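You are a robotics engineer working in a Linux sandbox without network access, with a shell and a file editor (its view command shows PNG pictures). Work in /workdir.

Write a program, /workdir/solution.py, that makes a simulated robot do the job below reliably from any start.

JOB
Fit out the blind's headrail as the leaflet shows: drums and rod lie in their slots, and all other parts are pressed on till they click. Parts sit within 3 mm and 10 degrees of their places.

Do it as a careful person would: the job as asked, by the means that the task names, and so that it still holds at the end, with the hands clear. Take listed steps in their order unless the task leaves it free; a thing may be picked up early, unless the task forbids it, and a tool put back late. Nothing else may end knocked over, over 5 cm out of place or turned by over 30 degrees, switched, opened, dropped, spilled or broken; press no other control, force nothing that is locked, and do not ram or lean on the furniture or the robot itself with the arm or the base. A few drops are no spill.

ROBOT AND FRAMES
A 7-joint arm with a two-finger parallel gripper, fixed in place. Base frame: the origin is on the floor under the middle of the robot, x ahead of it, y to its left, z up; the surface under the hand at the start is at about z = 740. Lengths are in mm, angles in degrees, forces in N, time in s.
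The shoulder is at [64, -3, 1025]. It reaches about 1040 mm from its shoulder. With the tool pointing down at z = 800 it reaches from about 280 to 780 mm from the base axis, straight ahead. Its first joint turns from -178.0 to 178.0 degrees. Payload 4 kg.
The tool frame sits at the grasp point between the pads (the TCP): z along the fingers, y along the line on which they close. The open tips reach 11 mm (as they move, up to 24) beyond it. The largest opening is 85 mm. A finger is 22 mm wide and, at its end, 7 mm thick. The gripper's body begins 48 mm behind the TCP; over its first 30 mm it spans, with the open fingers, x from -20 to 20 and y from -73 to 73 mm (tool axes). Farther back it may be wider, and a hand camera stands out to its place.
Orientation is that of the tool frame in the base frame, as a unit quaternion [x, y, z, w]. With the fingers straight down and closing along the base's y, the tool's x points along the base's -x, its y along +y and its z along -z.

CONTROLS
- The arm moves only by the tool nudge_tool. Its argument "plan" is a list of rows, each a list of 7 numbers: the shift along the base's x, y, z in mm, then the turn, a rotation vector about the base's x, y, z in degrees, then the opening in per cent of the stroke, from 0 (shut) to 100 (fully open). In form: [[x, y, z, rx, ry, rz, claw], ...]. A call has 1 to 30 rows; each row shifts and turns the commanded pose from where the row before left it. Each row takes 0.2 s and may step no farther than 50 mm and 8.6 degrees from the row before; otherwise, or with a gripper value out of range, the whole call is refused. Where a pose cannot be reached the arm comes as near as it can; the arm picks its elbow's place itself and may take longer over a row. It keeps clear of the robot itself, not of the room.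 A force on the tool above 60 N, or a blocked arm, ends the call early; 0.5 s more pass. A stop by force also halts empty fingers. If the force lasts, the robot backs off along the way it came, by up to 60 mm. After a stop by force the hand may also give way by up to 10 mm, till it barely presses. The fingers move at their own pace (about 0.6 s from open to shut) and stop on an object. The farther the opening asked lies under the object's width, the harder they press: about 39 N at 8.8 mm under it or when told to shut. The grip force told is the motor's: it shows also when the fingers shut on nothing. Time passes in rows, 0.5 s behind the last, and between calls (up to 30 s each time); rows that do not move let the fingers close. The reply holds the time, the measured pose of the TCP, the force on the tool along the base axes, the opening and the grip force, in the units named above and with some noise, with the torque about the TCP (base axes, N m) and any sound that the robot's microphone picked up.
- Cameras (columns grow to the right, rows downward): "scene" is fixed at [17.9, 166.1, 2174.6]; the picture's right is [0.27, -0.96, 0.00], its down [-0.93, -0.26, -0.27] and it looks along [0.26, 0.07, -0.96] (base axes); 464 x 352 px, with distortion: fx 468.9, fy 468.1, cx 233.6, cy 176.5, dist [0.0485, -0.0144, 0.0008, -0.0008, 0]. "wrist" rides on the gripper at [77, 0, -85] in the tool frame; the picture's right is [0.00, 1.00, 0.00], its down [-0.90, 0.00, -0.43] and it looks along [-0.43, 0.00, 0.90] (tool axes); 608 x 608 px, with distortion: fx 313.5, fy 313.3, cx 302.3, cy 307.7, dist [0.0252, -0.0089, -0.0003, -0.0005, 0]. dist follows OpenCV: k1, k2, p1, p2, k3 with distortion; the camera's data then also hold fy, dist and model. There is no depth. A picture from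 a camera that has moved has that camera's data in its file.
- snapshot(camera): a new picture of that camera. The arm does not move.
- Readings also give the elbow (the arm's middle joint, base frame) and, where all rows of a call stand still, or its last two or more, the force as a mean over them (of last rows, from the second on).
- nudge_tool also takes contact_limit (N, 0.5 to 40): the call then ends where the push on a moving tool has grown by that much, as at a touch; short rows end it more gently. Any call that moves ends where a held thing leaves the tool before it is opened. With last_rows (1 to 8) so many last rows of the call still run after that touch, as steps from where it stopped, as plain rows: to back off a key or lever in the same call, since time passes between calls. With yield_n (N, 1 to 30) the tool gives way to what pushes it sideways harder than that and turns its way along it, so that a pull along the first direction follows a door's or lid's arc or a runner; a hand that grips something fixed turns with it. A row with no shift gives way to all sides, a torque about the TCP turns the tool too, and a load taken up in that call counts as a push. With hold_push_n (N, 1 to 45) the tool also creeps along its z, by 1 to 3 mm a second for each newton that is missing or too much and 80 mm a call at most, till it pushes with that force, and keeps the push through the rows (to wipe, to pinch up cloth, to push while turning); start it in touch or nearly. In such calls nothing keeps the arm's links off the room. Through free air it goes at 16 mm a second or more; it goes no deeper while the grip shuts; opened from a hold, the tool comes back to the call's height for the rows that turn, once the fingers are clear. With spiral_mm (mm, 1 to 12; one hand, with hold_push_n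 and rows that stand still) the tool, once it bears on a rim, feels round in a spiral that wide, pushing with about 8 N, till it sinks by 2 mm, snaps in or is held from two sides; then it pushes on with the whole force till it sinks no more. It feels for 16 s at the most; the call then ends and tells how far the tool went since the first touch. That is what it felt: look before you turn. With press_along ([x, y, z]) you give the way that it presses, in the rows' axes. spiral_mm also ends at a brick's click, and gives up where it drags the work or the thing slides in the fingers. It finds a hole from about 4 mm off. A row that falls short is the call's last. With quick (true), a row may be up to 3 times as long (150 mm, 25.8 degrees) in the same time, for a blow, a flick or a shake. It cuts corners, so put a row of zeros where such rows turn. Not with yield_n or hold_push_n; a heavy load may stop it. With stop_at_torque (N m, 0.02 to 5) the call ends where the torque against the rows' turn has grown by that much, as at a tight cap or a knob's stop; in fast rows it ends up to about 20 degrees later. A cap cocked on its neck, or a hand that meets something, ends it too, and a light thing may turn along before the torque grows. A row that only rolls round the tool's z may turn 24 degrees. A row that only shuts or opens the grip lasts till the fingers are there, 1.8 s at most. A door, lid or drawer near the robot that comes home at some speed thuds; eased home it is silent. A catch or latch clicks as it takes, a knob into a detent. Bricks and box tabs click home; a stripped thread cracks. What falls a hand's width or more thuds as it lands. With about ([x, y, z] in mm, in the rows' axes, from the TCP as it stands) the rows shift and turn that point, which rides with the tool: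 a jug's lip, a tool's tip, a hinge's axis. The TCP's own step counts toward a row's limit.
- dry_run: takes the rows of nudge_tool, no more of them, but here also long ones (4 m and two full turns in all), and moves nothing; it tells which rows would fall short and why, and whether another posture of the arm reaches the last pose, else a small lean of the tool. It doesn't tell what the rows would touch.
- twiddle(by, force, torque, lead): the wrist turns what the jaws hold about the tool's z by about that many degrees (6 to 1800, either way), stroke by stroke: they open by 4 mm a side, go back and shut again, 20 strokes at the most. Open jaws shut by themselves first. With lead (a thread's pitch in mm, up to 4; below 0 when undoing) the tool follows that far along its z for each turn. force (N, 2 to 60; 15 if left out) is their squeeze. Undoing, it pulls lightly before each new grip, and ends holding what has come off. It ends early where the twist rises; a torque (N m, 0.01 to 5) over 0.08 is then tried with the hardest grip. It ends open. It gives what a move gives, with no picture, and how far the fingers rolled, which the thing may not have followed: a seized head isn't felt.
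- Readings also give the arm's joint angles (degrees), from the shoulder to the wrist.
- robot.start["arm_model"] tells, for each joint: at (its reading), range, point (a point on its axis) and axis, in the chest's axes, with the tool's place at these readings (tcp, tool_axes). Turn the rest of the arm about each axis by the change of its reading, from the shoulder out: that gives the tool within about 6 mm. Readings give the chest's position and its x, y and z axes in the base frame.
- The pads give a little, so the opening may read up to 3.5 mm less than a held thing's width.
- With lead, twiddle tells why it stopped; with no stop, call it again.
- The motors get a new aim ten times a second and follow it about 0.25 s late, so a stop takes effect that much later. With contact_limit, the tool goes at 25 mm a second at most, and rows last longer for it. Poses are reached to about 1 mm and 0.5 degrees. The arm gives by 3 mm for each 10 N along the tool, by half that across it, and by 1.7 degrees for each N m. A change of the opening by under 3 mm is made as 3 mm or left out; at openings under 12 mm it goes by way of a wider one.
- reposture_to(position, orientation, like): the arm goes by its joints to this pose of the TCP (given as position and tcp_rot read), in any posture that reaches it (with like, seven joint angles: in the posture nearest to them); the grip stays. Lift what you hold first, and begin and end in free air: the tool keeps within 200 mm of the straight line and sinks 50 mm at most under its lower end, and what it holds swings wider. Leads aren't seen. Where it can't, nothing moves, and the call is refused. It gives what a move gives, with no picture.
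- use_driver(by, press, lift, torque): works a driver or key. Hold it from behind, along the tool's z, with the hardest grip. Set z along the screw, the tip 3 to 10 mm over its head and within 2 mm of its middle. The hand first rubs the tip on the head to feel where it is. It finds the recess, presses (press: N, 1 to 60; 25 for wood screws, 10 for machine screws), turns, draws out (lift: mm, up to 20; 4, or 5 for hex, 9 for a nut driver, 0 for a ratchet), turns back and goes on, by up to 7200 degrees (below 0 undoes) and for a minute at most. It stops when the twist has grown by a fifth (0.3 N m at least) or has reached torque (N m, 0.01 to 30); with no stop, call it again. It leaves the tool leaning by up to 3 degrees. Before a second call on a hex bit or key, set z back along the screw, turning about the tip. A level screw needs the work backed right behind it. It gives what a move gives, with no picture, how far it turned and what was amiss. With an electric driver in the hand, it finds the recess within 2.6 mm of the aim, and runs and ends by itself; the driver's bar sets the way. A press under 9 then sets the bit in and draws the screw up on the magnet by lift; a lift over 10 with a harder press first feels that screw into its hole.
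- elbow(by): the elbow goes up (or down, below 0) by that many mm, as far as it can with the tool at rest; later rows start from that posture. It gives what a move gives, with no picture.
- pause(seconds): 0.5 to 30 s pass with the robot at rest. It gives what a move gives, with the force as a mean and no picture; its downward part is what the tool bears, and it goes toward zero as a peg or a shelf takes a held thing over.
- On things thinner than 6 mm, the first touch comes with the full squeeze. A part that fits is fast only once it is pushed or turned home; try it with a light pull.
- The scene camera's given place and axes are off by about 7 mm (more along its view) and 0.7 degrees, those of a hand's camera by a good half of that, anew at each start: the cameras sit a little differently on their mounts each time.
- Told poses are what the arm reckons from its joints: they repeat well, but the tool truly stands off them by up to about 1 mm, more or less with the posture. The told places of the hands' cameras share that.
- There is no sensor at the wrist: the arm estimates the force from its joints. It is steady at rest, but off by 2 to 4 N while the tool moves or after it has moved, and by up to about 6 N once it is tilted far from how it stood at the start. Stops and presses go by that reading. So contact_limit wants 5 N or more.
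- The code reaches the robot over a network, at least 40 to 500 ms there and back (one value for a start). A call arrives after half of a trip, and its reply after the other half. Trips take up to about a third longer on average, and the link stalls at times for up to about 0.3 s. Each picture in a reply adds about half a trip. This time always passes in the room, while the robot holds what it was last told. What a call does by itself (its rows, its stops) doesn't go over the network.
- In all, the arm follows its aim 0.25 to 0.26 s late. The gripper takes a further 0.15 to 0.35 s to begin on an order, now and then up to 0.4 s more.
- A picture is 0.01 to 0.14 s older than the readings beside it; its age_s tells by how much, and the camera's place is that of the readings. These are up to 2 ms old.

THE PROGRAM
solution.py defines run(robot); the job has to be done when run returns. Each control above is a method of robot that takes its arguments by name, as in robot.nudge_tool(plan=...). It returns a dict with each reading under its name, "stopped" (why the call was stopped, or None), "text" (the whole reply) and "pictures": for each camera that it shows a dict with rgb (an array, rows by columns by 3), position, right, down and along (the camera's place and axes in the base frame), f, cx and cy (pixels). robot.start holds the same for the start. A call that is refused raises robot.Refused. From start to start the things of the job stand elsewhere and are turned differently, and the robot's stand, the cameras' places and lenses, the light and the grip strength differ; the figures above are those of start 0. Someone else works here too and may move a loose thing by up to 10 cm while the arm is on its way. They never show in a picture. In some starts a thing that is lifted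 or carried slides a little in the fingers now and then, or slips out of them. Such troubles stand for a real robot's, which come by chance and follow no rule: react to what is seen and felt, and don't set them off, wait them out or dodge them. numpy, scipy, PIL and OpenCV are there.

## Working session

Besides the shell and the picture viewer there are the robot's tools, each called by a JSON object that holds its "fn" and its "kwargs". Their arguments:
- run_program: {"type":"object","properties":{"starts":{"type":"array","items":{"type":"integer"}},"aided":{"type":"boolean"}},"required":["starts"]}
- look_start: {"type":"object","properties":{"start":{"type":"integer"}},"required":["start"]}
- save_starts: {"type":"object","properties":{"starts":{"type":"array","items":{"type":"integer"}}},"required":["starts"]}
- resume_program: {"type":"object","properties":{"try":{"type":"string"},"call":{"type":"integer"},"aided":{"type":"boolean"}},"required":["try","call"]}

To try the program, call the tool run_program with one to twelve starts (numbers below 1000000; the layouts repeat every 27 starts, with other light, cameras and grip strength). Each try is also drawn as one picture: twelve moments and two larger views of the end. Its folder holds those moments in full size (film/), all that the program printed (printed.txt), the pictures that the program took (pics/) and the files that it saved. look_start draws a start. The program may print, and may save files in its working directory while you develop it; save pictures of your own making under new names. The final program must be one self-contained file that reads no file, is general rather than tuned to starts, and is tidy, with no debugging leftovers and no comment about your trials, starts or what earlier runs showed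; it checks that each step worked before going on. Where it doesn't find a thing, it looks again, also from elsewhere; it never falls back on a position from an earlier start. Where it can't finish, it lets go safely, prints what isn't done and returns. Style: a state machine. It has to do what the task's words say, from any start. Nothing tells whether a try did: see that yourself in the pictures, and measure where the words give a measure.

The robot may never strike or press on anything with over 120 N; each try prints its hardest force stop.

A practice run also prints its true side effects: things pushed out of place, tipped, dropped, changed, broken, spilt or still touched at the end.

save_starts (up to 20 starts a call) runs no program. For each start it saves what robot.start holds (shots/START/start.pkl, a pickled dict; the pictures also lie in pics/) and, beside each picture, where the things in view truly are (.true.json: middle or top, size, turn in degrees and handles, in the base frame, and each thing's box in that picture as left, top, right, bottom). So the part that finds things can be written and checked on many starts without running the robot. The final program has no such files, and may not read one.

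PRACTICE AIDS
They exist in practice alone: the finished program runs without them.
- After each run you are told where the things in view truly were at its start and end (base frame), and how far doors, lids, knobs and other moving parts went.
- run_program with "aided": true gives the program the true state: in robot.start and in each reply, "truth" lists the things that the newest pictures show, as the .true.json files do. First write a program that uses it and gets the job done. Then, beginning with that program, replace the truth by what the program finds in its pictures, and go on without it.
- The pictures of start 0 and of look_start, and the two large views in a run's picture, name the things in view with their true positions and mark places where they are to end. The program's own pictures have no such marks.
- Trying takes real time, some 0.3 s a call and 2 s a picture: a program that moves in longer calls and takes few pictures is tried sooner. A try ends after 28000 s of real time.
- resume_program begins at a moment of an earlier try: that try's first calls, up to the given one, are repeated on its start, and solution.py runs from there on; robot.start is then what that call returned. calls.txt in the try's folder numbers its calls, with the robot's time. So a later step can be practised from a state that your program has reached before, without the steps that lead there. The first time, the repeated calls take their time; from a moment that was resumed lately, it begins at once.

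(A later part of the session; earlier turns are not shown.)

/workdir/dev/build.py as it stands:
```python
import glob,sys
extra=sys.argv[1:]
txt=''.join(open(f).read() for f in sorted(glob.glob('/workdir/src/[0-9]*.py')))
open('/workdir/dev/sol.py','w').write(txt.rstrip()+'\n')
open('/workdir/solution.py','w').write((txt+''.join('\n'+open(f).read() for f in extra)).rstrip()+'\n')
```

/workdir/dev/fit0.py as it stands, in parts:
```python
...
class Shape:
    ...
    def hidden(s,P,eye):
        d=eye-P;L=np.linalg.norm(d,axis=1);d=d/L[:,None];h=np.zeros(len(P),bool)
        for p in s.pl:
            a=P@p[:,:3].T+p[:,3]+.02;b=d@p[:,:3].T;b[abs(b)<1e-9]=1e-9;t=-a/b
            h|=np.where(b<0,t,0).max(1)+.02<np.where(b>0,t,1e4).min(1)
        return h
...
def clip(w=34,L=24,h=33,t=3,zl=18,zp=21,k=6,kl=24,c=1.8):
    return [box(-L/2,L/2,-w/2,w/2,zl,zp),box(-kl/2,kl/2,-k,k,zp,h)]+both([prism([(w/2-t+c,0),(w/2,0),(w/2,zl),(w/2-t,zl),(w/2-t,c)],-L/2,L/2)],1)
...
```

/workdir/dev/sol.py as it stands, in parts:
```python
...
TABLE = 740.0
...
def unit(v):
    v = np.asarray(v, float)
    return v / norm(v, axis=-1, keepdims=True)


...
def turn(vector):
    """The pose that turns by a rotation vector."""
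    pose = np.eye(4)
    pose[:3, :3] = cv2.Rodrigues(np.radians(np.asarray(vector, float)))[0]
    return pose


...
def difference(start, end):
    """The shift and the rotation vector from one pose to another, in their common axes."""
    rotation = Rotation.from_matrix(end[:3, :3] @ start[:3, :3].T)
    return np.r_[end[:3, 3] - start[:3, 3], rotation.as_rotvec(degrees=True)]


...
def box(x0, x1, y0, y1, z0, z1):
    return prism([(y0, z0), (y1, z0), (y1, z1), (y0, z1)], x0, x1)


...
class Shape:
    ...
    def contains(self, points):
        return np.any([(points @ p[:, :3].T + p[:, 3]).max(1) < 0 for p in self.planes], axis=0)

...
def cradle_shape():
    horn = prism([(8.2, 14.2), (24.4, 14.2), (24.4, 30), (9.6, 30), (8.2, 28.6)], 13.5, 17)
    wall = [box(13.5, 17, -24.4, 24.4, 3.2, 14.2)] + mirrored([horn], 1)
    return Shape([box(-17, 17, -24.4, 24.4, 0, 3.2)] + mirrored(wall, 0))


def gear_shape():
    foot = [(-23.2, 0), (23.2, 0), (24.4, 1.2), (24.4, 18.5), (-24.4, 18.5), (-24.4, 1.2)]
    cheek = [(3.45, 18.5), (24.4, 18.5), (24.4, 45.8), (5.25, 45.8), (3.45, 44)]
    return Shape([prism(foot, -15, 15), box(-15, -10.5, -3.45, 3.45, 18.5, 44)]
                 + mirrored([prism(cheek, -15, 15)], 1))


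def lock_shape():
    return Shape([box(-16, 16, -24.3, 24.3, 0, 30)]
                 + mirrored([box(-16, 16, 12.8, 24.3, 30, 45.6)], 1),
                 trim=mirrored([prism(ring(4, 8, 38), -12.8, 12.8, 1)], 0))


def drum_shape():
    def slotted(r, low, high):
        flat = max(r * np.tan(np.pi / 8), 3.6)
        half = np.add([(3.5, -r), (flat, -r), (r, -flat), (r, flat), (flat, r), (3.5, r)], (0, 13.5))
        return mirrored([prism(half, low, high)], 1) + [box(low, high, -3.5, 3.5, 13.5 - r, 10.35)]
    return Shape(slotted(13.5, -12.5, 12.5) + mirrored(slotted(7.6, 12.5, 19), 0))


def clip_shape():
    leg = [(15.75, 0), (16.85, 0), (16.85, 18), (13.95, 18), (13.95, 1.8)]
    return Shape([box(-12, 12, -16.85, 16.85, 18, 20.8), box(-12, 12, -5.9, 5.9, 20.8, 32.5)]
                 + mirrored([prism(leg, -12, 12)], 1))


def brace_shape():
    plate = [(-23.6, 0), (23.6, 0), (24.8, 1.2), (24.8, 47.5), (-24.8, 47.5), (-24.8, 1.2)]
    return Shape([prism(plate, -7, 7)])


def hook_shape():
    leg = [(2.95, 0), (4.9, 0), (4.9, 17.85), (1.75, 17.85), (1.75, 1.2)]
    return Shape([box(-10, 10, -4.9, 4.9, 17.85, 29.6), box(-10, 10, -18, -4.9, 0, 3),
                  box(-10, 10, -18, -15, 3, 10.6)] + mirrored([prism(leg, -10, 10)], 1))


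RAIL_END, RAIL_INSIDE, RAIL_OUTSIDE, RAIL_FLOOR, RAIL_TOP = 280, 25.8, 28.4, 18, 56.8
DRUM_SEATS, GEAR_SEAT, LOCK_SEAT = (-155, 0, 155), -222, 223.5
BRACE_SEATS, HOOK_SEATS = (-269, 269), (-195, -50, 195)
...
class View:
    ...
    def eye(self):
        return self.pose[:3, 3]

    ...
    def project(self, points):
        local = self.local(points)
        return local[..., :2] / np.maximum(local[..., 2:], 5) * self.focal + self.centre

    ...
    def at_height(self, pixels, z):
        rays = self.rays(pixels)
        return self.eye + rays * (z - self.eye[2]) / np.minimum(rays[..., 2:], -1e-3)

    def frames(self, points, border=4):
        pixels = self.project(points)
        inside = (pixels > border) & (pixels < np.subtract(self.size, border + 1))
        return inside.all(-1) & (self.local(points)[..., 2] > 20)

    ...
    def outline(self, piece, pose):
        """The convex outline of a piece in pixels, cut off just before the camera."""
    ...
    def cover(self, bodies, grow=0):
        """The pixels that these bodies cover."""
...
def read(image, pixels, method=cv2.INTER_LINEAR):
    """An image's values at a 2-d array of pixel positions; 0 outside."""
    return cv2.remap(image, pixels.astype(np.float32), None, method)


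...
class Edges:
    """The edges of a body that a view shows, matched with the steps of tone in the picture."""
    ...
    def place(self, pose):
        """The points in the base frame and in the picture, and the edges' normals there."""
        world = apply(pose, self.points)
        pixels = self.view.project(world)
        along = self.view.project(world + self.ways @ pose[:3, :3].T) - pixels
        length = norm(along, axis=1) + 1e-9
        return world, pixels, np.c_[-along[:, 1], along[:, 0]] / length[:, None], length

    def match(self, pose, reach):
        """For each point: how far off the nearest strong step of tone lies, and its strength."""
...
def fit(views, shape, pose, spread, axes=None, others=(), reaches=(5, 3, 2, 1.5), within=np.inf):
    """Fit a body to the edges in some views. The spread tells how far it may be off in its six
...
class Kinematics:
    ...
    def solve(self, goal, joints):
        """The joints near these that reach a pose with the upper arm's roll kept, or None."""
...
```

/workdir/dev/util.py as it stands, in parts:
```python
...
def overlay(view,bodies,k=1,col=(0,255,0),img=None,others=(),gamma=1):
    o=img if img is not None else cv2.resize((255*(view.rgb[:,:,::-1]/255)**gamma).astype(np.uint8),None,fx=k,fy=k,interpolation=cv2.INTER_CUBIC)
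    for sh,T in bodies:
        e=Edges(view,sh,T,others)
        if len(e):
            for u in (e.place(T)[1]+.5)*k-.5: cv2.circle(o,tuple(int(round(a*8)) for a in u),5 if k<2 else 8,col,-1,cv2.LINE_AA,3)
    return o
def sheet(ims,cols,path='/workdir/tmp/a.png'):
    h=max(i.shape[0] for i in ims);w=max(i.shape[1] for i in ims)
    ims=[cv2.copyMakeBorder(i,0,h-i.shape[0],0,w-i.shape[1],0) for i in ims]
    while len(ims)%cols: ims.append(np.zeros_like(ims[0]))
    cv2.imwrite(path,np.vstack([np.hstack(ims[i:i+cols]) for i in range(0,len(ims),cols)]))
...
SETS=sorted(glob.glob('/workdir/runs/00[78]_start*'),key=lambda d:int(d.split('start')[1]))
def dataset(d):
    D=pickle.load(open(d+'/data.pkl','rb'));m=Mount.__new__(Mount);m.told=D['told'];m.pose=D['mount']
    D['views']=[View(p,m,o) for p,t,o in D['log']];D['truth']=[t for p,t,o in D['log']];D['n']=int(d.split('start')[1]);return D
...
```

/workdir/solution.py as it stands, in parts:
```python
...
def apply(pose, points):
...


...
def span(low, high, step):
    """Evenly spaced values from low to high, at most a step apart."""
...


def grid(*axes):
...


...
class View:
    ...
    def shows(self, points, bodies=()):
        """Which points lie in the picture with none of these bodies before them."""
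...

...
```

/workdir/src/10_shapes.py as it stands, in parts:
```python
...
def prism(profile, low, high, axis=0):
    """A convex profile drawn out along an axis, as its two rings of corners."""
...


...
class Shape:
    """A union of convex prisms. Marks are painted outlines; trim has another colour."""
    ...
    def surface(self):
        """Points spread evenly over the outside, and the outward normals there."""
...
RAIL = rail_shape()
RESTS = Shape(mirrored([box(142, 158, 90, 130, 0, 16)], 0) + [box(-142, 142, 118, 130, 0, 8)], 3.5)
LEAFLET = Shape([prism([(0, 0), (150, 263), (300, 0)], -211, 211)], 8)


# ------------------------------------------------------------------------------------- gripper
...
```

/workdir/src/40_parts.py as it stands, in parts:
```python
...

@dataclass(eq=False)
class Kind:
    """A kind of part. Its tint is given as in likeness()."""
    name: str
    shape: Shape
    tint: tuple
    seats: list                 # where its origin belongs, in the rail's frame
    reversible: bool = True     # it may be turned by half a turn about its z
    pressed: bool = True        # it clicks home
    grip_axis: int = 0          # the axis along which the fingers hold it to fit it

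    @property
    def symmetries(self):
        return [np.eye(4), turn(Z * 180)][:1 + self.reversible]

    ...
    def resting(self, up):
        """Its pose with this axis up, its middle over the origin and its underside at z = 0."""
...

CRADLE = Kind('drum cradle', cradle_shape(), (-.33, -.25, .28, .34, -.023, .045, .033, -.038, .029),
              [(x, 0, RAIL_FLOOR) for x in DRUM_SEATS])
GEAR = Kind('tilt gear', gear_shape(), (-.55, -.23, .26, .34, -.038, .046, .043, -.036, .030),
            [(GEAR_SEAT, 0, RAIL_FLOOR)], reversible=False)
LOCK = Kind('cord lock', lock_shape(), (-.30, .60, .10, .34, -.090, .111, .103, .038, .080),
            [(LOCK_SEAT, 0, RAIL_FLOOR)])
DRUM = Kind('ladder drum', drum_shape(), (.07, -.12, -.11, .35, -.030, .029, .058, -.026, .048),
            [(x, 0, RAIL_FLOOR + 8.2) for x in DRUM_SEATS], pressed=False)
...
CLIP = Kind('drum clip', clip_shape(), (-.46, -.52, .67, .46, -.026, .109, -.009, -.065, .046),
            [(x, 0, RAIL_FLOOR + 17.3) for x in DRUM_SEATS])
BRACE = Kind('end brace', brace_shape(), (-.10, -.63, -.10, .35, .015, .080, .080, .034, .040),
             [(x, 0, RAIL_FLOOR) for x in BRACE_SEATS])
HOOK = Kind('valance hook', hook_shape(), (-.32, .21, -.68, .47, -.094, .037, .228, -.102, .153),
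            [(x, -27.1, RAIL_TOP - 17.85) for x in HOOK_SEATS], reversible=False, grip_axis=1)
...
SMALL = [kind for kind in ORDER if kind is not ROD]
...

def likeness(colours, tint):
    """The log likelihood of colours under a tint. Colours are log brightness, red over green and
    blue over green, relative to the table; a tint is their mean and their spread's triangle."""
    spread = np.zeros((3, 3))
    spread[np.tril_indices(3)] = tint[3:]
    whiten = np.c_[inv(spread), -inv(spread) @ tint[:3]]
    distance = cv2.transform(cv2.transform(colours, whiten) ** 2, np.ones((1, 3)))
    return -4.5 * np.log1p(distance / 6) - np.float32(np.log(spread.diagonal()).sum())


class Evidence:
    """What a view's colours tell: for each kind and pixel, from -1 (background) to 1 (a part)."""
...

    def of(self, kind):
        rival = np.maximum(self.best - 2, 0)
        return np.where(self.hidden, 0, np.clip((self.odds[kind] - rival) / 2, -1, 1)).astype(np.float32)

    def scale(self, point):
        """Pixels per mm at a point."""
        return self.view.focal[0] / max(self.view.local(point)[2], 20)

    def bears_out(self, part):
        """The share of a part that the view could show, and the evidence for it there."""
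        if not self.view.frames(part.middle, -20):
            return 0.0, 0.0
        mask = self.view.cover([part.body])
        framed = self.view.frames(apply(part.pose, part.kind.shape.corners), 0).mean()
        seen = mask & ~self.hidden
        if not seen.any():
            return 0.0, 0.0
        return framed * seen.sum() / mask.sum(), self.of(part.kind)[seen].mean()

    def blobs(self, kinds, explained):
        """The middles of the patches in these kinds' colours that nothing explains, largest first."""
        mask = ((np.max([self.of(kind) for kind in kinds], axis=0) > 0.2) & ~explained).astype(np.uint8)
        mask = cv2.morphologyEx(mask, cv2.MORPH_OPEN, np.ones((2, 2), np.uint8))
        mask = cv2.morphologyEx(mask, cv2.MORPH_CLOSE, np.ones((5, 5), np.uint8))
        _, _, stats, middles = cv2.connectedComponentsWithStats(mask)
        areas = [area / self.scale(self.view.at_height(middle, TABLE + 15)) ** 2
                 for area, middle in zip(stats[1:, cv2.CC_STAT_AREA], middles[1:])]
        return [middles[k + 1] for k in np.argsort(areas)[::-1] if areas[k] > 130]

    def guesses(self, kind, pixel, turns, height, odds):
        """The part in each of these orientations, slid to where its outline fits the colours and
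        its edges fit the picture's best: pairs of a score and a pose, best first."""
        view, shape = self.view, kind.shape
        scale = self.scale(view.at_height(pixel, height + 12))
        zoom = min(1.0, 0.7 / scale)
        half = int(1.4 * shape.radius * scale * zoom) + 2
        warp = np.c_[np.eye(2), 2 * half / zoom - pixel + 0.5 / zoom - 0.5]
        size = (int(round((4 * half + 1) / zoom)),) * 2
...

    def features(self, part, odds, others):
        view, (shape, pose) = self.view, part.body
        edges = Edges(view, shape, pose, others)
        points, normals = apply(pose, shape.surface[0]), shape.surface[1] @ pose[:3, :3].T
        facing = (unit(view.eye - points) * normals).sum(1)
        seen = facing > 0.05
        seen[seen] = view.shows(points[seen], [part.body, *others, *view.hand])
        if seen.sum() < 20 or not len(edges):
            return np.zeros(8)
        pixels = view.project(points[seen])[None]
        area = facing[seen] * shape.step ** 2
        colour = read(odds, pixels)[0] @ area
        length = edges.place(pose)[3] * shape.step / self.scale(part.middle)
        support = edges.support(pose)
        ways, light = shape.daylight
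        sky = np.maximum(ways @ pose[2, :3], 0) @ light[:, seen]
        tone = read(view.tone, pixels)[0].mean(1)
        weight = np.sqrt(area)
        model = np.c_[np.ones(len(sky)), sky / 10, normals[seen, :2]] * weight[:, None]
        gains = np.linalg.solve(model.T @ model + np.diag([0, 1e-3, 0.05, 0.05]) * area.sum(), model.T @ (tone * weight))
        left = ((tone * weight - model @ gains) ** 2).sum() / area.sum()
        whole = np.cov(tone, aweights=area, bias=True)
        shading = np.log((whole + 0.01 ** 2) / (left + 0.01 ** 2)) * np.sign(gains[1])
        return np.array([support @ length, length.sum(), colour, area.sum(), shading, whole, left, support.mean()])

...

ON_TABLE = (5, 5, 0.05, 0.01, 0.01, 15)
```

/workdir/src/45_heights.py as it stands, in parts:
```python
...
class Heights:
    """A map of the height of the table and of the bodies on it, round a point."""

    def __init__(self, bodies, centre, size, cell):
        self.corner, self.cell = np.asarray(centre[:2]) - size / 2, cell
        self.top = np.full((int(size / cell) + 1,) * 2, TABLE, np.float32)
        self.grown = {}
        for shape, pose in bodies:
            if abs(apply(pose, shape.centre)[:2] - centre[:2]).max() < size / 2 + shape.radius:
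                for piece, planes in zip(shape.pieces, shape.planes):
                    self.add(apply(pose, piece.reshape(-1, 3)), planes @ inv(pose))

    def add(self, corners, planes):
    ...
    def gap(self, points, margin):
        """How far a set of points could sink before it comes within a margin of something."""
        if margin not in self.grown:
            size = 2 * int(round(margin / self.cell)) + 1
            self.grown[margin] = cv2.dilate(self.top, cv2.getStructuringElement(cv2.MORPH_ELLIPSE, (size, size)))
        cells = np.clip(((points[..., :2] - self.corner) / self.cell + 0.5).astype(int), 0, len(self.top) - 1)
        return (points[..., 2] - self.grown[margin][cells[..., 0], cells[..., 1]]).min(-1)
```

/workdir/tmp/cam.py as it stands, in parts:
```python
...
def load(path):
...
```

```bash
cd /workdir; ls tmp | head -50; cat > dev/t9.py <<'E'
from util import *
D=dataset(SETS[0])
print(len(D['views']))
L=D['leaflet']
best=max(D['views'],key=lambda v:v.shows(apply(L,grid(span(-200,200,20),[0],[0])[:,None]+np.linspace(0,1,10)[:,None]*[0,150,263]).reshape(-1,3),v.hand).sum())
sheet([best.rgb[:,:,::-1],D['views'][-1].rgb[:,:,::-1]],2)
E
python3 dev/build.py dev/collect.py; python3 dev/t9.py; cat runs/006_start4/solution.py | tail -60
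```

```text
a.png
a.png.pkl
b.png
b.png.pkl
ba.py
c.png
cal4.npy
cal4b.npy
cam.py
crops.py
labels.pkl
lib.py
o.py
p0.png
p1.png
p2.png
p3.png
p4.png
p5.png
p6.png
px.pkl
rails.pkl
scenes.png
w0.png
15
        rows=s.rows(p,R,s.claw,step)+[[0,0,0,0,0,0,s.claw]]*still
        rows=[[float(x) for x in r] for r in rows]
        for i in range(0,len(rows),30):
            r=s.r.nudge_tool(plan=rows[i:i+30],**kw)
            if r['stopped']: break
        s.take(r)
        if r['stopped']: print('STOP',r['stopped'])
        e=np.array(s.last['position'])-p
        if np.linalg.norm(e)>2: print('off',e,r['text'])
        return s.last
    def jump(s,p,R):
        q=s.k.ik(p,R)
        if q is None:
            print('no ik',p);return None
        try: r=s.r.reposture_to(position=[float(x) for x in p],orientation=[float(x) for x in Rot.from_matrix(R).as_quat()],like=[float(x) for x in q])
        except s.r.Refused as e:
            print('refused',e);return None
        s.take(r);print('jump',r['t'],np.round(s.p-p,1),np.round(q),r['joint angles'],r['stopped'])
        return r
    def snap(s,c='wrist'):
        return s.r.snapshot(camera=c)['pictures'][c]
CAM=np.array([77,0,-85.])
def short(r): return ' | '.join(l for l in r['text'].split('\n') if not l.startswith(('chest','joint','elbow')))
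def run(robot):
    a=Arm(robot)
    R=frame([0,0,-1],[1,0,0])
    a.jump(np.array([330,-350,900.]),R)
    for c in (80,60,40,20,10,5,0,100):
        r=a.go(claw=c,still=3);print(c,r['opening'],r['t']);a.snap()
    for k in range(3):
        r=robot.snapshot(camera='wrist');p=r['pictures']['wrist'];print(p['position'],p['along'],p['right'],p['age_s'],r.keys())
    for k in range(3): print(short(robot.pause(seconds=.5)))
    a.jump(np.array([400,0,1350.]),frame([1,0,0],[0,1,0]));a.snap('scene')
    a.jump(np.array([400,0,1350.]),frame([1,0,0],[0,0,1]));a.snap('scene')
    R=Rz(-78+90)@frame([0,0,-1],[1,0,0])
    a.jump(np.array([340,216,880.]),R)
    a.go([340,216,810],claw=55)
    print(short(a.go([340,216,773.4],contact_limit=10)))
    print(short(a.go(claw=0,still=2)));a.snap()
    print(short(a.go([340,216,850])));a.snap()
    R=Rz(.07)@frame([0,0,-1],[1,0,0])
    a.go([494.8,75.5,850],R);print(short(a.go([494.8,75.5,836],R,still=2)));a.snap()
    print(short(a.go([494.8,75.5,800],R,contact_limit=8)));a.snap()
    for k in range(16):
        r=robot.nudge_tool(plan=[[0,0,-1.2,0,0,0,0]]+[[0]*7]*2);print(short(r),[k for k in r if 'sound' in k])
        if abs(r['force'][2])>35: break
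    a.take(r);a.snap()
    print(short(a.go(a.p+[0,0,4],still=2)))
    print(short(a.go(claw=52,still=3)))
    a.go(a.p+[0,0,60]);a.snap()
    R=Rz(-160+180)@frame([0,0,-1],[1,0,0])
    a.go([293,-196,850],R);a.go([293,-196,800],claw=46)
    print(short(a.go([293,-196,740+7+24],contact_limit=10)))
    print(short(a.go(claw=0,still=2)));a.snap()
    a.go([293,-196,850])
    R=Rz(90.07)@frame([0,0,-1],[1,0,0])
    a.go([494.8,75.5,850],R);print(short(a.go([494.8,75.5,830],R,still=2)));a.snap()
    print(short(a.go([494.8,75.5,790],R,contact_limit=6,step=4)));a.snap()
    print(short(a.go(claw=39,still=3)))
    a.go(a.p+[0,0,60]);a.snap()
```

View /workdir/tmp/a.png

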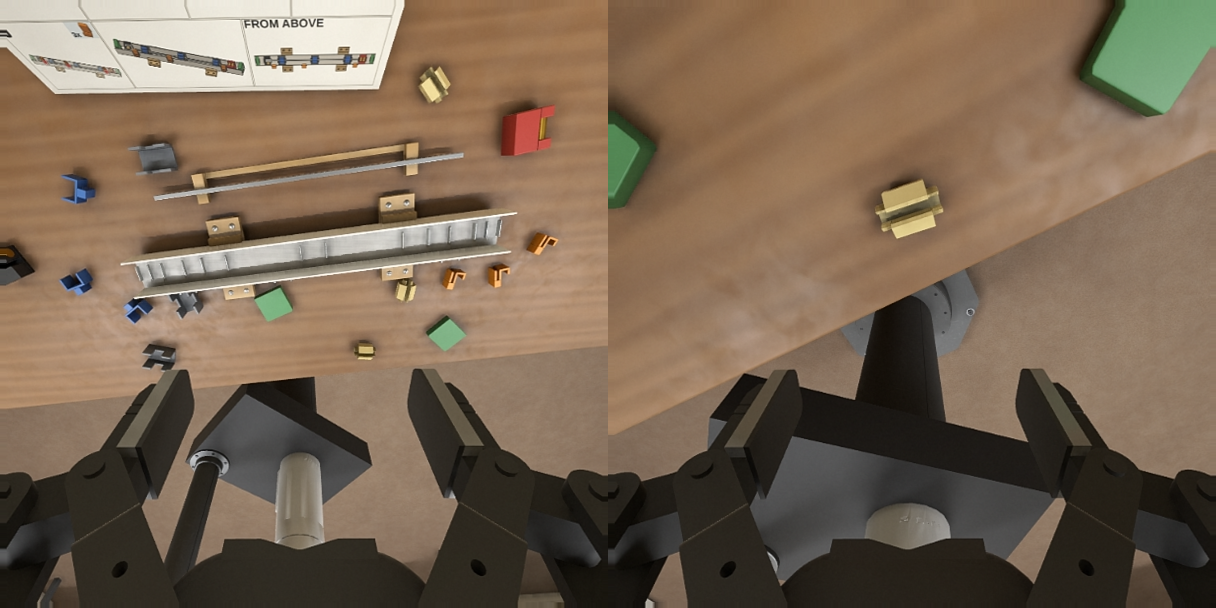

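```bash
cd /workdir; python3 - <<'E'
import re
s=open('src/40_parts.py').read()
i=s.index("    def features(self, part, odds, others):")
s=s[:i]+'''    def judge(self, part, odds, others):
        """How well a part's edges, colour and shading match the picture."""
        view, (shape, pose) = self.view, part.body
        edges = Edges(view, shape, pose, others)
        points, normals = apply(pose, shape.surface[0]), shape.surface[1] @ pose[:3, :3].T
        facing = (unit(view.eye - points) * normals).sum(1)
        seen = facing > 0.05
        seen[seen] = view.shows(points[seen], [part.body, *others, *view.hand])
        if seen.sum() < 20 or not len(edges):
            return Match(0, 0, 0)
        pixels = view.project(points[seen])[None]
        area = facing[seen] * shape.step ** 2
        colour = read(odds, pixels)[0] @ area
        length = edges.place(pose)[3] * shape.step / self.scale(part.middle)
        support = edges.support(pose)
        ways, light = shape.daylight
        sky = np.maximum(ways @ pose[2, :3], 0) @ light[:, seen]
        tone, weight = read(view.tone, pixels)[0].mean(1), np.sqrt(area)
        model = np.c_[np.ones(len(sky)), sky / 10, normals[seen, :2]] * weight[:, None]
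        gains = np.linalg.solve(model.T @ model + np.diag([0, 1e-3, 0.05, 0.05]) * area.sum(),
                                model.T @ (tone * weight))
        unexplained = ((tone * weight - model @ gains) ** 2).sum() / area.sum()
        shading = np.log((np.cov(tone, aweights=area, bias=True) + 1e-4) / (unexplained + 1e-4))
        merit = (support - 0.35) @ length + 0.25 * colour + 0.2 * area.sum() * shading * np.sign(gains[1])
        return Match(merit, support @ length / length.sum(), colour / area.sum())

    def refine(self, part, odds, others, spread=ON_TABLE):
        """The part fitted to the edges near where it is thought to be."""
        reaches = np.maximum(np.array([3, 2, 1, 0]) * self.scale(part.middle), 1.5)
        part = Part(part.kind, fit([self.view], *part.body, spread, others=others, reaches=reaches)[0])
        part.match = self.judge(part, odds, others)
        return part

    def identify(self, kinds, pixel, others, explained):
        """The resting part that explains a blob best."""
        guesses = []
        for kind in kinds:
            odds = np.where(explained, np.minimum(self.of(kind), 0), self.of(kind))
            for up in kind.distinct_ups:
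                circle = 180 if kind.reversible and abs(up[2]) > 0.99 else 360
                turns = [turn(Z * yaw) @ kind.resting(up) for yaw in np.arange(0, circle, 10)]
                kept = []
                for score, pose in self.guesses(kind, pixel, turns, TABLE, odds):
                    if len(kept) < circle / 90 and all(norm(difference(pose, k)[3:]) > 25 for k in kept):
                        kept.append(pose)
                        guesses.append((score, Part(kind, pose), odds))
        guesses.sort(key=lambda guess: -guess[0])
        return max((self.refine(part, odds, others) for _, part, odds in guesses[:8]),
                   key=lambda part: part.match.merit)
'''
s=s.replace('''@dataclass(eq=False)
class Part:
    kind: Kind
    pose: np.ndarray
    clarity: float = 0.0        # how near and how fully it was seen
''','''ON_TABLE = (5, 5, 0.05, 0.01, 0.01, 15)


@dataclass
class Match:
    """How well a picture bears out a part: a merit to compare, and two shares of at most 1."""
    merit: float
    edges: float
    colour: float

    @property
    def good(self):
        return self.edges > 0.45 and self.colour > 0.15


@dataclass(eq=False)
class Part:
    kind: Kind
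    pose: np.ndarray
    match: Match = None
    clarity: float = 0.0        # 1 if it was seen in full from 200 mm
    examined: bool = False      # all ways that it could lie were compared from near by
    seat: tuple = None          # the seat that it was put in
''')
s=s.replace('''    def of(self, kind):
        rival''','''    @functools.lru_cache(maxsize=8)
    def of(self, kind):
        rival''')
open('src/40_parts.py','w').write(s)
h=open('src/45_heights.py').read()
h=h.replace("def __init__(self, bodies, centre, size, cell):","def __init__(self, bodies, centre, size, cell, floor=TABLE):").replace("(int(size / cell) + 1,) * 2, TABLE, np.float32)","(int(size / cell) + 1,) * 2, floor, np.float32)")
open('src/45_heights.py','w').write(h)
E
cat > src/47_world.py <<'E'


class World:
    """What is known of the things on the table."""

    def __init__(self):
        self.rail = self.leaflet = self.wood = None
        self.parts = []             # without the one in the hand

    def bodies(self, without=None):
        return [(RAIL, self.rail), (RESTS, self.rail), (LEAFLET, self.leaflet)] + [
            part.body for part in self.parts if part is not without]

    def near(self, point, without=None):
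        """The bodies that could hide something at a point."""
        return [(shape, pose) for shape, pose in self.bodies(without)
                if norm(apply(pose, shape.centre) - point) < shape.radius + 90]

    def heights(self, centre, size, cell, without=None, floor=TABLE):
        return Heights(self.bodies(without) + [(LEAFLET_SPACE, self.leaflet)], centre, size, cell, floor)

    def loose(self, kind):
        return [part for part in self.parts if part.kind is kind and part.seat is None]

    def learn_wood(self, views):
        spots = apply(self.rail, grid(span(-400, 400, 20), span(-160, 140, 20), [0]))
        self.wood = np.median(np.vstack([
            read(view.logarithm, view.project(spots)[None])[0][view.shows(spots, self.bodies() + view.hand)]
            for view in views]), axis=0)

    def evidence(self, view, held=()):
        return Evidence(view, self.wood, view.cover([*view.hand, *held], 3),
                        view.cover(self.bodies()[:2], 2))

    def observe(self, view, held=()):
        """Bring the loose parts up to date with a view."""
        evidence = self.evidence(view, held)
        for part in [part for kind in SMALL for part in self.loose(kind)]:
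            self.review(evidence, part)
        explained = view.cover(self.bodies()[2:], 3)
        for kinds in ([LOCK], [CLIP], [BRACE], [HOOK], [DRUM], [CRADLE, GEAR]):
            tried = []
            while pixels := [pixel for pixel in evidence.blobs(kinds, explained)
                             if self.within_range(view, pixel) and all(norm(pixel - p) > 6 for p in tried)]:
                tried.append(pixels[0])
                spot = view.at_height(pixels[0], TABLE + 15)
                part = evidence.identify(kinds, pixels[0], self.near(spot), explained)
                part.clarity = evidence.clarity(part)
                part.examined = part.match.good and part.clarity > 0.75
                if part.match.edges > 0.25 and part.match.colour > 0.1:
                    self.parts.append(part)
                    explained |= view.cover([part.body], 3)

    def within_range(self, view, pixel):
        spot = view.at_height(pixel, TABLE + 15)
        return norm(spot - view.eye) < 520 and norm(spot[:2]) > 230 and view.frames(spot, 12)

    def review(self, evidence, part):
        """Keep a part where a view bears it out, else forget it so that it is found anew."""
        clarity = evidence.clarity(part)
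        if clarity > max(0.35, 0.5 * part.clarity):
            seen = evidence.refine(part, evidence.of(part.kind), self.near(part.middle, part))
            if seen.match.good:
                if clarity > 0.8 * part.clarity or norm(seen.middle - part.middle) > 4:
                    part.pose, part.match, part.clarity = seen.pose, seen.match, clarity
            elif clarity > 0.9 * part.clarity or seen.match.colour < 0:
                self.parts.remove(part)


E
python3 - <<'E'
s=open('/workdir/src/40_parts.py').read()
i=s.index("    def bears_out(self, part):");j=s.index("    def blobs(")
s=s[:i]+'''    def clarity(self, part):
        """How near and how fully the view would show a part: 1 for all of it from 200 mm."""
        view = self.view
        points = apply(part.pose, part.kind.shape.surface[0][::20])
        column, row = view.project(points[view.frames(points)]).round().astype(int).T
        share = (~self.hidden[row, column]).sum() / len(points)
        return share ** 2 * 200 / norm(part.middle - view.eye)

'''+s[j:]
open('/workdir/src/40_parts.py','w').write(s)
s=open('/workdir/src/10_shapes.py').read()
s=s.replace("-211, 211)], 8)\n","-211, 211)], 8)\nLEAFLET_SPACE = Shape([prism([(-12, 0), (138, 275), (310, 275), (310, 0)], -222, 222)])\n")
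open('/workdir/src/10_shapes.py','w').write(s)
E
cat > dev/t10.py <<'E'
from util import *
LAB=pickle.load(open('/workdir/tmp/labels.pkl','rb'))
for d in SETS[int(sys.argv[1])::int(sys.argv[2])]:
    D=dataset(d);w=World();w.rail,w.leaflet=D['rail'],D['leaflet'];V=D['views'][1:9];w.learn_wood(V)
    t=time.time();cnt=[0];orig=Evidence.identify
    def idf(s,*a): cnt[0]+=1;return orig(s,*a)
    Evidence.identify=idf
    for v in V: w.observe(v)
    Evidence.identify=orig
    out=[];used=set()
    for l in LAB[D['n']]:
        k=next(k for k in SMALL if k.name==l['name']);c=apply(l['pose'],k.shape.centre)
        m=[p for p in w.parts if norm(p.middle-c)<15]
        if not m: out.append(('MISSING',k.name,apply(inv(w.rail),c).round()));continue
        p=min(m,key=lambda p:norm(p.middle-c));used.add(p)
        e=min(norm(difference(p.pose@S,l['pose'])[3:]) for S in k.symmetries)
        if p.kind is not k or norm(p.middle-c)>3 or (e>6 and k is not BRACE) or not p.match.good: out.append((k.name,p.kind.name,round(norm(p.middle-c),1),round(e),round(p.clarity,2),round(p.match.edges,2),round(p.match.colour,2)))
    for p in w.parts:
        if p not in used: out.append(('EXTRA',p.kind.name,apply(inv(w.rail),p.middle).round(),round(p.clarity,2),round(p.match.edges,2),round(p.match.colour,2)))
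    print(D['n'],len(w.parts),'ident',cnt[0],'t',round(time.time()-t),'min edges',round(min(p.match.edges for p in used),2),'col',round(min(p.match.colour for p in used),2))
    for o in out: print('   ',*o)
    sys.stdout.flush()
E
python3 dev/build.py; export OMP_NUM_THREADS=1 OPENBLAS_NUM_THREADS=1; (python3 dev/t10.py 0 2 > tmp/o1.txt 2>&1 & python3 dev/t10.py 1 2 > tmp/o2.txt 2>&1; wait); cat tmp/o1.txt tmp/o2.txt
```

```text
0 17 ident 34 t 33 min edges 0.59 col 0.23
    EXTRA tilt gear [ 155. -358.   24.] 0.4 0.45 0.97
2 16 ident 28 t 27 min edges 0.66 col 0.72
    tilt gear tilt gear 0.3 180 0.62 0.78 0.73
    EXTRA valance hook [230.  49.  11.] 0.59 0.83 0.8
7 21 ident 38 t 38 min edges 0.69 col 0.44
    EXTRA tilt gear [-296. -440.   24.] 0.41 0.41 0.92
    EXTRA tilt gear [-705. -139.   14.] 0.01 0.7 0.84
    EXTRA valance hook [427. -61.  10.] 0.62 0.86 0.98
    EXTRA tilt gear [ 274. -282.   23.] 0.5 0.26 0.97
    EXTRA tilt gear [ 191. -398.   24.] 0.4 0.38 0.97
    EXTRA ladder drum [686. 194.  13.] 0.38 0.37 0.84
13 18 ident 43 t 44 min edges 0.65 col 0.51
    EXTRA valance hook [180.  60.  11.] 0.6 0.89 0.88
    EXTRA tilt gear [ -26. -366.   25.] 0.33 0.27 0.88
    EXTRA tilt gear [ -69. -328.   25.] 0.46 0.32 0.81
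19 23 ident 43 t 40 min edges 0.62 col 0.46
    EXTRA tilt gear [-231. -429.   24.] 0.4 0.29 0.97
    EXTRA tilt gear [-294. -302.   25.] 0.5 0.47 0.99
    EXTRA tilt gear [-123. -323.   16.] 0.55 0.38 0.94
    EXTRA tilt gear [ 271. -296.   23.] 0.49 0.43 0.99
    EXTRA tilt gear [ 214. -371.   23.] 0.42 0.48 0.96
    EXTRA ladder drum [141.  25.  14.] 0.45 0.56 0.25
    EXTRA drum cradle [220. 113.  15.] 0.0 0.53 0.5
23 17 ident 32 t 32 min edges 0.59 col 0.54
    EXTRA valance hook [292.  48.  10.] 0.56 0.82 0.71
    EXTRA tilt gear [ 181. -312.   25.] 0.43 0.33 0.97
1 17 ident 43 t 44 min edges 0.59 col 0.36
    MISSING drum cradle [-310. -212.   16.]
    EXTRA tilt gear [-695. -136.   22.] 0.01 0.69 0.91
    EXTRA valance hook [294. 107.   9.] 0.57 0.82 0.92
    EXTRA tilt gear [ 216. -277.   24.] 0.47 0.27 0.94
5 19 ident 39 t 42 min edges 0.56 col 0.63
    EXTRA tilt gear [   1. -340.   15.] 0.27 0.32 0.82
    EXTRA tilt gear [  25. -340.   15.] 0.14 0.28 0.12
    EXTRA valance hook [272. 223.  10.] 0.57 0.77 0.98
    EXTRA tilt gear [ 706. -102.   25.] 0.04 0.53 0.4
10 18 ident 33 t 35 min edges 0.58 col 0.35
    EXTRA valance hook [ 247. -133.   10.] 0.52 0.8 0.88
    EXTRA tilt gear [  70. -305.   15.] 0.55 0.39 0.96
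    EXTRA drum cradle [  51. -269.   17.] 0.56 0.26 0.49
16 24 ident 45 t 44 min edges 0.63 col 0.57
    EXTRA tilt gear [-159. -378.   16.] 0.49 0.36 0.97
    EXTRA tilt gear [-180. -281.   15.] 0.57 0.31 0.9
    EXTRA tilt gear [  59. -312.   15.] 0.55 0.36 0.99
    EXTRA tilt gear [ 202. -304.   24.] 0.5 0.45 0.96
    EXTRA drum cradle [ 265. -289.   15.] 0.55 0.26 0.91
    EXTRA drum cradle [ 185. -269.   17.] 0.52 0.3 0.71
    EXTRA tilt gear [ 703. -245.   14.] 0.03 0.52 0.57
    EXTRA ladder drum [-143.   23.   14.] 0.59 0.71 0.3
20 18 ident 32 t 30 min edges 0.67 col 0.59
    EXTRA valance hook [340. 211.  10.] 0.53 0.87 0.98
    EXTRA drum cradle [213. 120.  25.] 0.0 0.56 0.6
    EXTRA drum cradle [-116.   93.   24.] 0.05 0.8 0.29
25 22 ident 38 t 37 min edges 0.63 col 0.38
    tilt gear drum cradle 6.7 90 0.55 0.63 0.82
    EXTRA tilt gear [-287. -358.   16.] 0.46 0.26 0.95
    EXTRA tilt gear [  93. -280.   15.] 0.58 0.36 0.82
    EXTRA tilt gear [ 209. -297.   15.] 0.45 0.3 0.98
    EXTRA drum cradle [ 313. -269.   17.] 0.53 0.26 0.77
    EXTRA tilt gear [ 174. -329.   15.] 0.29 0.37 0.51
    EXTRA tilt gear [ 245. -269.   23.] 0.49 0.34 0.33
```

```bash
cd /workdir; cat > dev/t11.py <<'E'
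from util import *
LAB=pickle.load(open('/workdir/tmp/labels.pkl','rb'))
ims=[]
for n,name,near in ((1,'drum cradle',(-310,-212)),(25,'tilt gear',None),(2,'tilt gear',None)):
    D=dataset([d for d in SETS if d.endswith('start%d'%n)][0]);w=World();w.rail,w.leaflet=D['rail'],D['leaflet'];V=D['views'][1:9];w.learn_wood(V)
    for l in LAB[n]:
        k=next(k for k in SMALL if k.name==l['name']);c=apply(l['pose'],k.shape.centre)
        if l['name']==name and (near is None or norm(apply(inv(w.rail),c)[:2]-near)<20):
            vs=sorted([v for v in V if v.shows(c[None],v.hand)[0]],key=lambda v:norm(v.eye-c))[:2]
            for v in vs:
                e=w.evidence(v);u=v.project(c).astype(int);p=Part(k,l['pose']);print(n,e.clarity(p),e.judge(p,e.of(k),[]))
                for im in (v.rgb[:,:,::-1],np.dstack([(e.of(kk)*127+128).astype(np.uint8) for kk in (CRADLE,GEAR,DRUM)])):
                    ims.append(cv2.resize(cv2.getRectSubPix(np.ascontiguousarray(im),(120,120),tuple(map(float,u))),None,fx=2,fy=2,interpolation=cv2.INTER_CUBIC))
sheet(ims,4)
E
python3 dev/t11.py
```

```text
1 0.5545797043321533 Match(merit=np.float64(1093.112173430673), edges=np.float64(0.8070241907503717), colour=np.float64(0.4466251681549215))
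1 0.0994696799805429 Match(merit=np.float64(666.953773062085), edges=np.float64(0.6492102618064364), colour=np.float64(0.43391911464797556))
25 0.5527202342090075 Match(merit=np.float64(1543.3061663459653), edges=np.float64(0.8658734434750702), colour=np.float64(0.3068275613797429))
25 0.542123950402057 Match(merit=np.float64(1485.918311712574), edges=np.float64(0.8646532619237195), colour=np.float64(0.8434353315936267))
2 0.6233776900175633 Match(merit=np.float64(1231.7617942891166), edges=np.float64(0.7965499862831185), colour=np.float64(0.7585317488672247))
2 0.18812705814854103 Match(merit=np.float64(1084.3167462156746), edges=np.float64(0.7618546366551884), colour=np.float64(0.5430440481462891))
```

View /workdir/tmp/a.png

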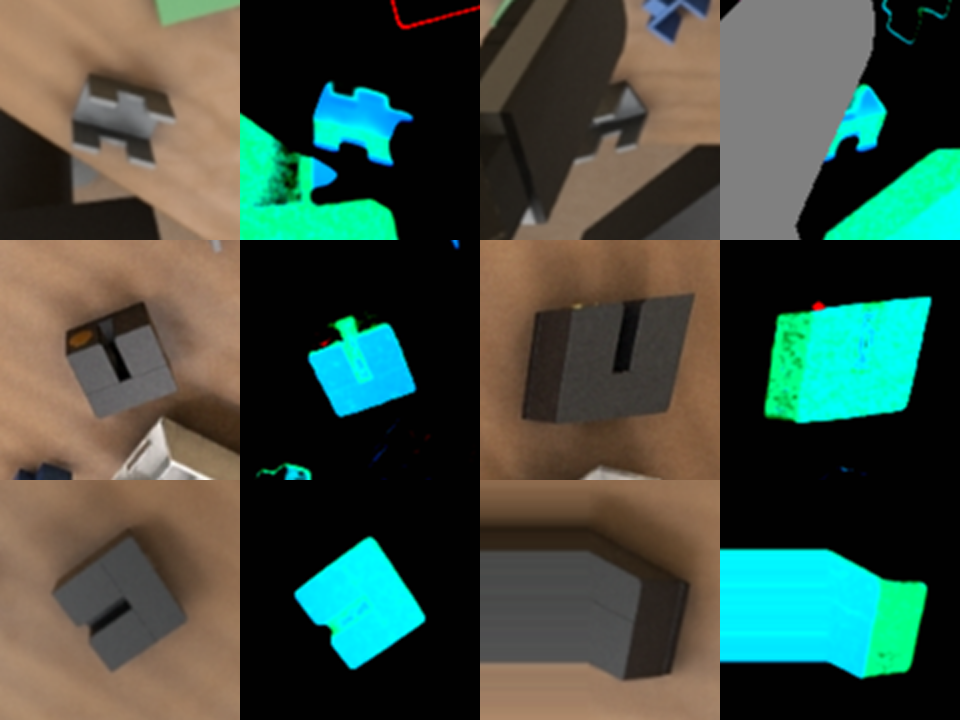

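```bash
cd /workdir; python3 - <<'E'
s=open('src/40_parts.py').read()
i=s.index("CRADLE = Kind(");j=s.index("ON_TABLE = (")
s=s[:i]+'''GREY = ((-.33, -.25, .28, .34, -.023, .045, .033, -.038, .029),
        (-.55, -.23, .26, .34, -.038, .046, .043, -.036, .030))
RED = ((-.30, .60, .10, .34, -.090, .111, .103, .038, .080),)
YELLOW = ((.07, -.12, -.11, .35, -.030, .029, .058, -.026, .048),)
BLUE = ((-.46, -.52, .67, .46, -.026, .109, -.009, -.065, .046),)
GREEN = ((-.10, -.63, -.10, .35, .015, .080, .080, .034, .040),)
ORANGE = ((-.32, .21, -.68, .47, -.094, .037, .228, -.102, .153),)
WOOD = ((-.47, .00, .01, .31, -.026, .034, .064, -.042, .040),
        (-.02, -.02, .04, .16, -.031, .032, .042, -.039, .033))
FIXTURES = ((.28, -.21, .20, .27, -.018, .033, .040, -.031, .032),
            (.00, -.05, -.06, .34, -.035, .035, .042, -.046, .052))
COLOURS = [RED, BLUE, GREEN, ORANGE, YELLOW, GREY]

CRADLE = Kind('drum cradle', cradle_shape(), GREY, [(x, 0, RAIL_FLOOR) for x in DRUM_SEATS])
GEAR = Kind('tilt gear', gear_shape(), GREY, [(GEAR_SEAT, 0, RAIL_FLOOR)], reversible=False)
LOCK = Kind('cord lock', lock_shape(), RED, [(LOCK_SEAT, 0, RAIL_FLOOR)])
DRUM = Kind('ladder drum', drum_shape(), YELLOW, [(x, 0, RAIL_FLOOR + 8.2) for x in DRUM_SEATS],
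            pressed=False)
ROD = Kind('tilt rod', Shape([box(-217, 217, -3, 3, 0, 6)], 3), GREY, [(-12.5, 0, RAIL_FLOOR + 18.5)],
           pressed=False, grip_axis=1)
CLIP = Kind('drum clip', clip_shape(), BLUE, [(x, 0, RAIL_FLOOR + 17.3) for x in DRUM_SEATS])
BRACE = Kind('end brace', brace_shape(), GREEN, [(x, 0, RAIL_FLOOR) for x in BRACE_SEATS])
HOOK = Kind('valance hook', hook_shape(), ORANGE, [(x, -27.1, RAIL_TOP - 17.85) for x in HOOK_SEATS],
            reversible=False, grip_axis=1)
ORDER = [CRADLE, GEAR, LOCK, DRUM, ROD, CLIP, BRACE, HOOK]
SMALL = [kind for kind in ORDER if kind is not ROD]

'''+s[j:]
s=s.replace('''    """A kind of part. Its tint is given as in likeness()."""''','''    """A kind of part."""''').replace("    tint: tuple\n","    colour: tuple               # some tints, see likeness()\n")
i=s.index("def likeness(");j=s.index("    def scale(self")
s=s[:i]+'''def likeness(image, tints):
    """The log likelihood of each pixel under the best of some tints. A pixel holds log brightness,
    red over green and blue over green, relative to the table; a tint is the mean of these and the
    lower triangle of their spread."""
    values = []
    for tint in tints:
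        spread = np.zeros((3, 3))
        spread[np.tril_indices(3)] = tint[3:]
        whiten = np.c_[inv(spread), -inv(spread) @ tint[:3]]
        distance = cv2.transform(cv2.transform(image, whiten) ** 2, np.ones((1, 3)))
        values.append(-4.5 * np.log1p(distance / 6) - np.float32(np.log(spread.diagonal()).sum()))
    return np.max(values, axis=0)


def disc(size):
    return cv2.getStructuringElement(cv2.MORPH_ELLIPSE, (2 * int(size / 2) + 1,) * 2)


class Evidence:
    """What a view tells of parts. Its odds run from -1 to 1 for each colour and pixel."""

    def __init__(self, view, wood, hidden, fixtures):
        self.view, self.hidden = view, hidden
        mix = np.array([[1 / 3] * 3, [1, -1, 0], [0, -1, 1]])
        image = cv2.transform(view.logarithm, np.c_[mix, -mix @ wood])
        ground = likeness(image, WOOD) + 1
        ground = np.where(fixtures, np.maximum(ground, likeness(image, FIXTURES)), ground)
        odds = [likeness(image, colour) - ground for colour in COLOURS]
        rival = np.maximum(np.max(odds, axis=0) - 2, 0)
        self.odds = {colour: np.clip((own - rival) / 2, -1, 1) * ~hidden for colour, own in zip(COLOURS, odds)}

'''+s[j:]
i=s.index("    def blobs(");j=s.index("    def guesses(")
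s=s[:i]+'''    def blobs(self, colour, explained):
        """The middles of the patches in a colour that nothing explains and that could be parts."""
        mask = ((self.odds[colour] > 0.2) & ~explained).astype(np.uint8)
        mask = cv2.morphologyEx(cv2.morphologyEx(mask, cv2.MORPH_OPEN, np.ones((2, 2))), cv2.MORPH_CLOSE, disc(5))
        widest = 70 * self.view.focal[0] / max(self.view.eye[2] - TABLE - 30, 100)
        vast = cv2.boxFilter(mask.astype(np.float32), -1, (int(widest),) * 2) > 0.9
        mask[cv2.dilate(vast.astype(np.uint8), np.ones((int(1.15 * widest),) * 2)) > 0] = 0
        _, _, stats, middles = cv2.connectedComponentsWithStats(mask)
        areas = [area / self.scale(self.view.at_height(middle, TABLE + 15)) ** 2
                 for area, middle in zip(stats[1:, cv2.CC_STAT_AREA], middles[1:])]
        return [middles[k + 1] for k in np.argsort(areas)[::-1] if areas[k] > 130]

    def stands_out(self, part, explained):
        """Whether a part's colour ends at its outline."""
        around = self.view.cover([part.body], 9) & ~self.view.cover([part.body], 4) & ~explained
        return (self.odds[part.kind.colour][around] > 0.2).sum() < 0.3 * around.sum()

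'''+s[j:]
s=s.replace('''    def identify(self, kinds, pixel, others, explained):
        """The resting part that explains a blob best."""
        guesses = []
        for kind in kinds:
            odds = np.where(explained, np.minimum(self.of(kind), 0), self.of(kind))
            for up''','''    def identify(self, colour, pixel, others, explained):
        """The resting part that explains a blob best."""
        odds = np.where(explained, np.minimum(self.odds[colour], 0), self.odds[colour])
        guesses = []
        for kind in (kind for kind in SMALL if kind.colour is colour):
            for up''').replace("guesses.append((score, Part(kind, pose), odds))","guesses.append((score, Part(kind, pose)))").replace("for _, part, odds in guesses[:8]","for _, part in guesses[:8]")
open('src/40_parts.py','w').write(s)
s=open('src/47_world.py').read()
i=s.index("        for kinds in ([LOCK]");j=s.index("    def review(")
s=s[:i]+'''        for colour in COLOURS:
            tried = []
            while pixels := [pixel for pixel in evidence.blobs(colour, explained)
                             if self.within_range(view, pixel) and all(norm(pixel - p) > 6 for p in tried)]:
                tried.append(pixels[0])
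                spot = view.at_height(pixels[0], TABLE + 15)
                part = evidence.identify(colour, pixels[0], self.near(spot), explained)
                part.clarity = evidence.clarity(part)
                part.examined = part.match.good and part.clarity > 0.75
                if self.credible(part) and evidence.stands_out(part, explained):
                    self.parts.append(part)
                    explained |= view.cover([part.body], 3)

    def within_range(self, view, pixel):
        spot = view.at_height(pixel, TABLE + 15)
        return norm(spot - view.eye) < 520 and norm(spot[:2]) > 230 and view.frames(spot, 20)

    def credible(self, part):
        """Whether a part is there. Over the fixtures, whose colours mislead, more proof is needed."""
        points = apply(inv(self.rail) @ part.pose, part.kind.shape.surface[0][::10])
        clashes = (RAIL.contains(points) | RESTS.contains(points)).mean() > 0.03
        return part.clarity > 0.15 and part.match.edges > 0.3 and part.match.colour > (0.5 if clashes else 0.15)

'''+s[j:]
s=s.replace("evidence.of(part.kind)","evidence.odds[part.kind.colour]")
open('src/47_world.py','w').write(s)
s=open('src/45_heights.py').read()
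s=s.replace('''            size = 2 * int(round(margin / self.cell)) + 1
            self.grown[margin] = cv2.dilate(self.top, cv2.getStructuringElement(cv2.MORPH_ELLIPSE, (size, size)))
''','''            self.grown[margin] = cv2.dilate(self.top, disc(2 * round(margin / self.cell)))
''')
open('src/45_heights.py','w').write(s)
E
python3 dev/build.py; export OMP_NUM_THREADS=1 OPENBLAS_NUM_THREADS=1; (python3 dev/t10.py 0 2 > tmp/o1.txt 2>&1 & python3 dev/t10.py 1 2 > tmp/o2.txt 2>&1; wait); cat tmp/o1.txt tmp/o2.txt | grep -v "EXTRA valance.* 0\.[789].* 0\.[789]"
```

```text
0 16 ident 31 t 31 min edges 0.59 col 0.68
2 16 ident 30 t 31 min edges 0.66 col 0.77
    tilt gear tilt gear 0.3 180 0.62 0.83 0.8
7 16 ident 32 t 32 min edges 0.69 col 0.54
13 16 ident 36 t 37 min edges 0.65 col 0.63
19 16 ident 37 t 33 min edges 0.62 col 0.71
23 16 ident 30 t 32 min edges 0.59 col 0.54
1 15 ident 38 t 39 min edges 0.59 col 0.55
    MISSING drum cradle [-310. -212.   16.]
5 16 ident 33 t 35 min edges 0.56 col 0.71
10 16 ident 30 t 31 min edges 0.58 col 0.48
16 16 ident 34 t 33 min edges 0.63 col 0.6
20 16 ident 34 t 35 min edges 0.67 col 0.65
25 16 ident 34 t 34 min edges 0.74 col 0.38
```

```bash
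cd /workdir; cat > dev/t12.py <<'E'
from util import *
for n in range(27):
    f=glob.glob(f'shots/{n}/pics/*scene*.true.json')[0];t=json.load(open(f));t=t if isinstance(t,list) else t.get('things',t)
    r=[x for x in t if 'rod' in x['name']]
    if n in (0,19): print(set(x['name'] for x in t),r)
ims=[]
for n in (19,5,23,7):
    D=dataset([d for d in SETS if d.endswith('start%d'%n)][0]);v=D['views'][0]
    ims.append(cv2.resize(overlay(v,[(LEAFLET,D['leaflet'])],2)[:700],None,fx=.6,fy=.6,interpolation=cv2.INTER_AREA))
    print(n,[ (i,x['centre'],x['yaw'],x['tilt']) for i,tr in enumerate(D['truth']) for x in tr if 'rod' in x['name']][:2])
sheet(ims,2)
E
python3 dev/t12.py
```

```text
{'end brace', 'tilt rod', 'drum cradle', 'tilt gear', 'drum clip', 'ladder drum', 'cord lock', 'valance hook'} [{'name': 'tilt rod', 'centre': [553.0, 369.0, 759.0], 'size': [434.0, 6.0, 6.0], 'yaw': -45.0, 'tilt': 0, 'foot_top_z': [756.0, 762.0], 'box': [157, 100, 273, 164]}]
{'end brace', 'tilt rod', 'drum cradle', 'tilt gear', 'drum clip', 'ladder drum', 'cord lock', 'valance hook'} [{'name': 'tilt rod', 'centre': [481.0, 474.0, 758.0], 'size': [434.0, 6.0, 6.0], 'yaw': -39.0, 'tilt': 0, 'foot_top_z': [754.0, 762.0], 'box': [157, 102, 262, 200]}]
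19 [(0, [481.0, 474.0, 758.0], -39.0, 0), (1, [481.0, 474.0, 758.0], -39.0, 0)]
5 [(0, [602.0, 220.0, 759.0], -90.0, 0), (1, [602.0, 220.0, 759.0], -90.0, 0)]
23 [(0, [602.0, -130.0, 759.0], -90.0, 0), (1, [602.0, -130.0, 759.0], -90.0, 0)]
7 [(0, [752.0, -80.0, 759.0], -90.0, 0), (1, [752.0, -80.0, 759.0], -90.0, 0)]
```

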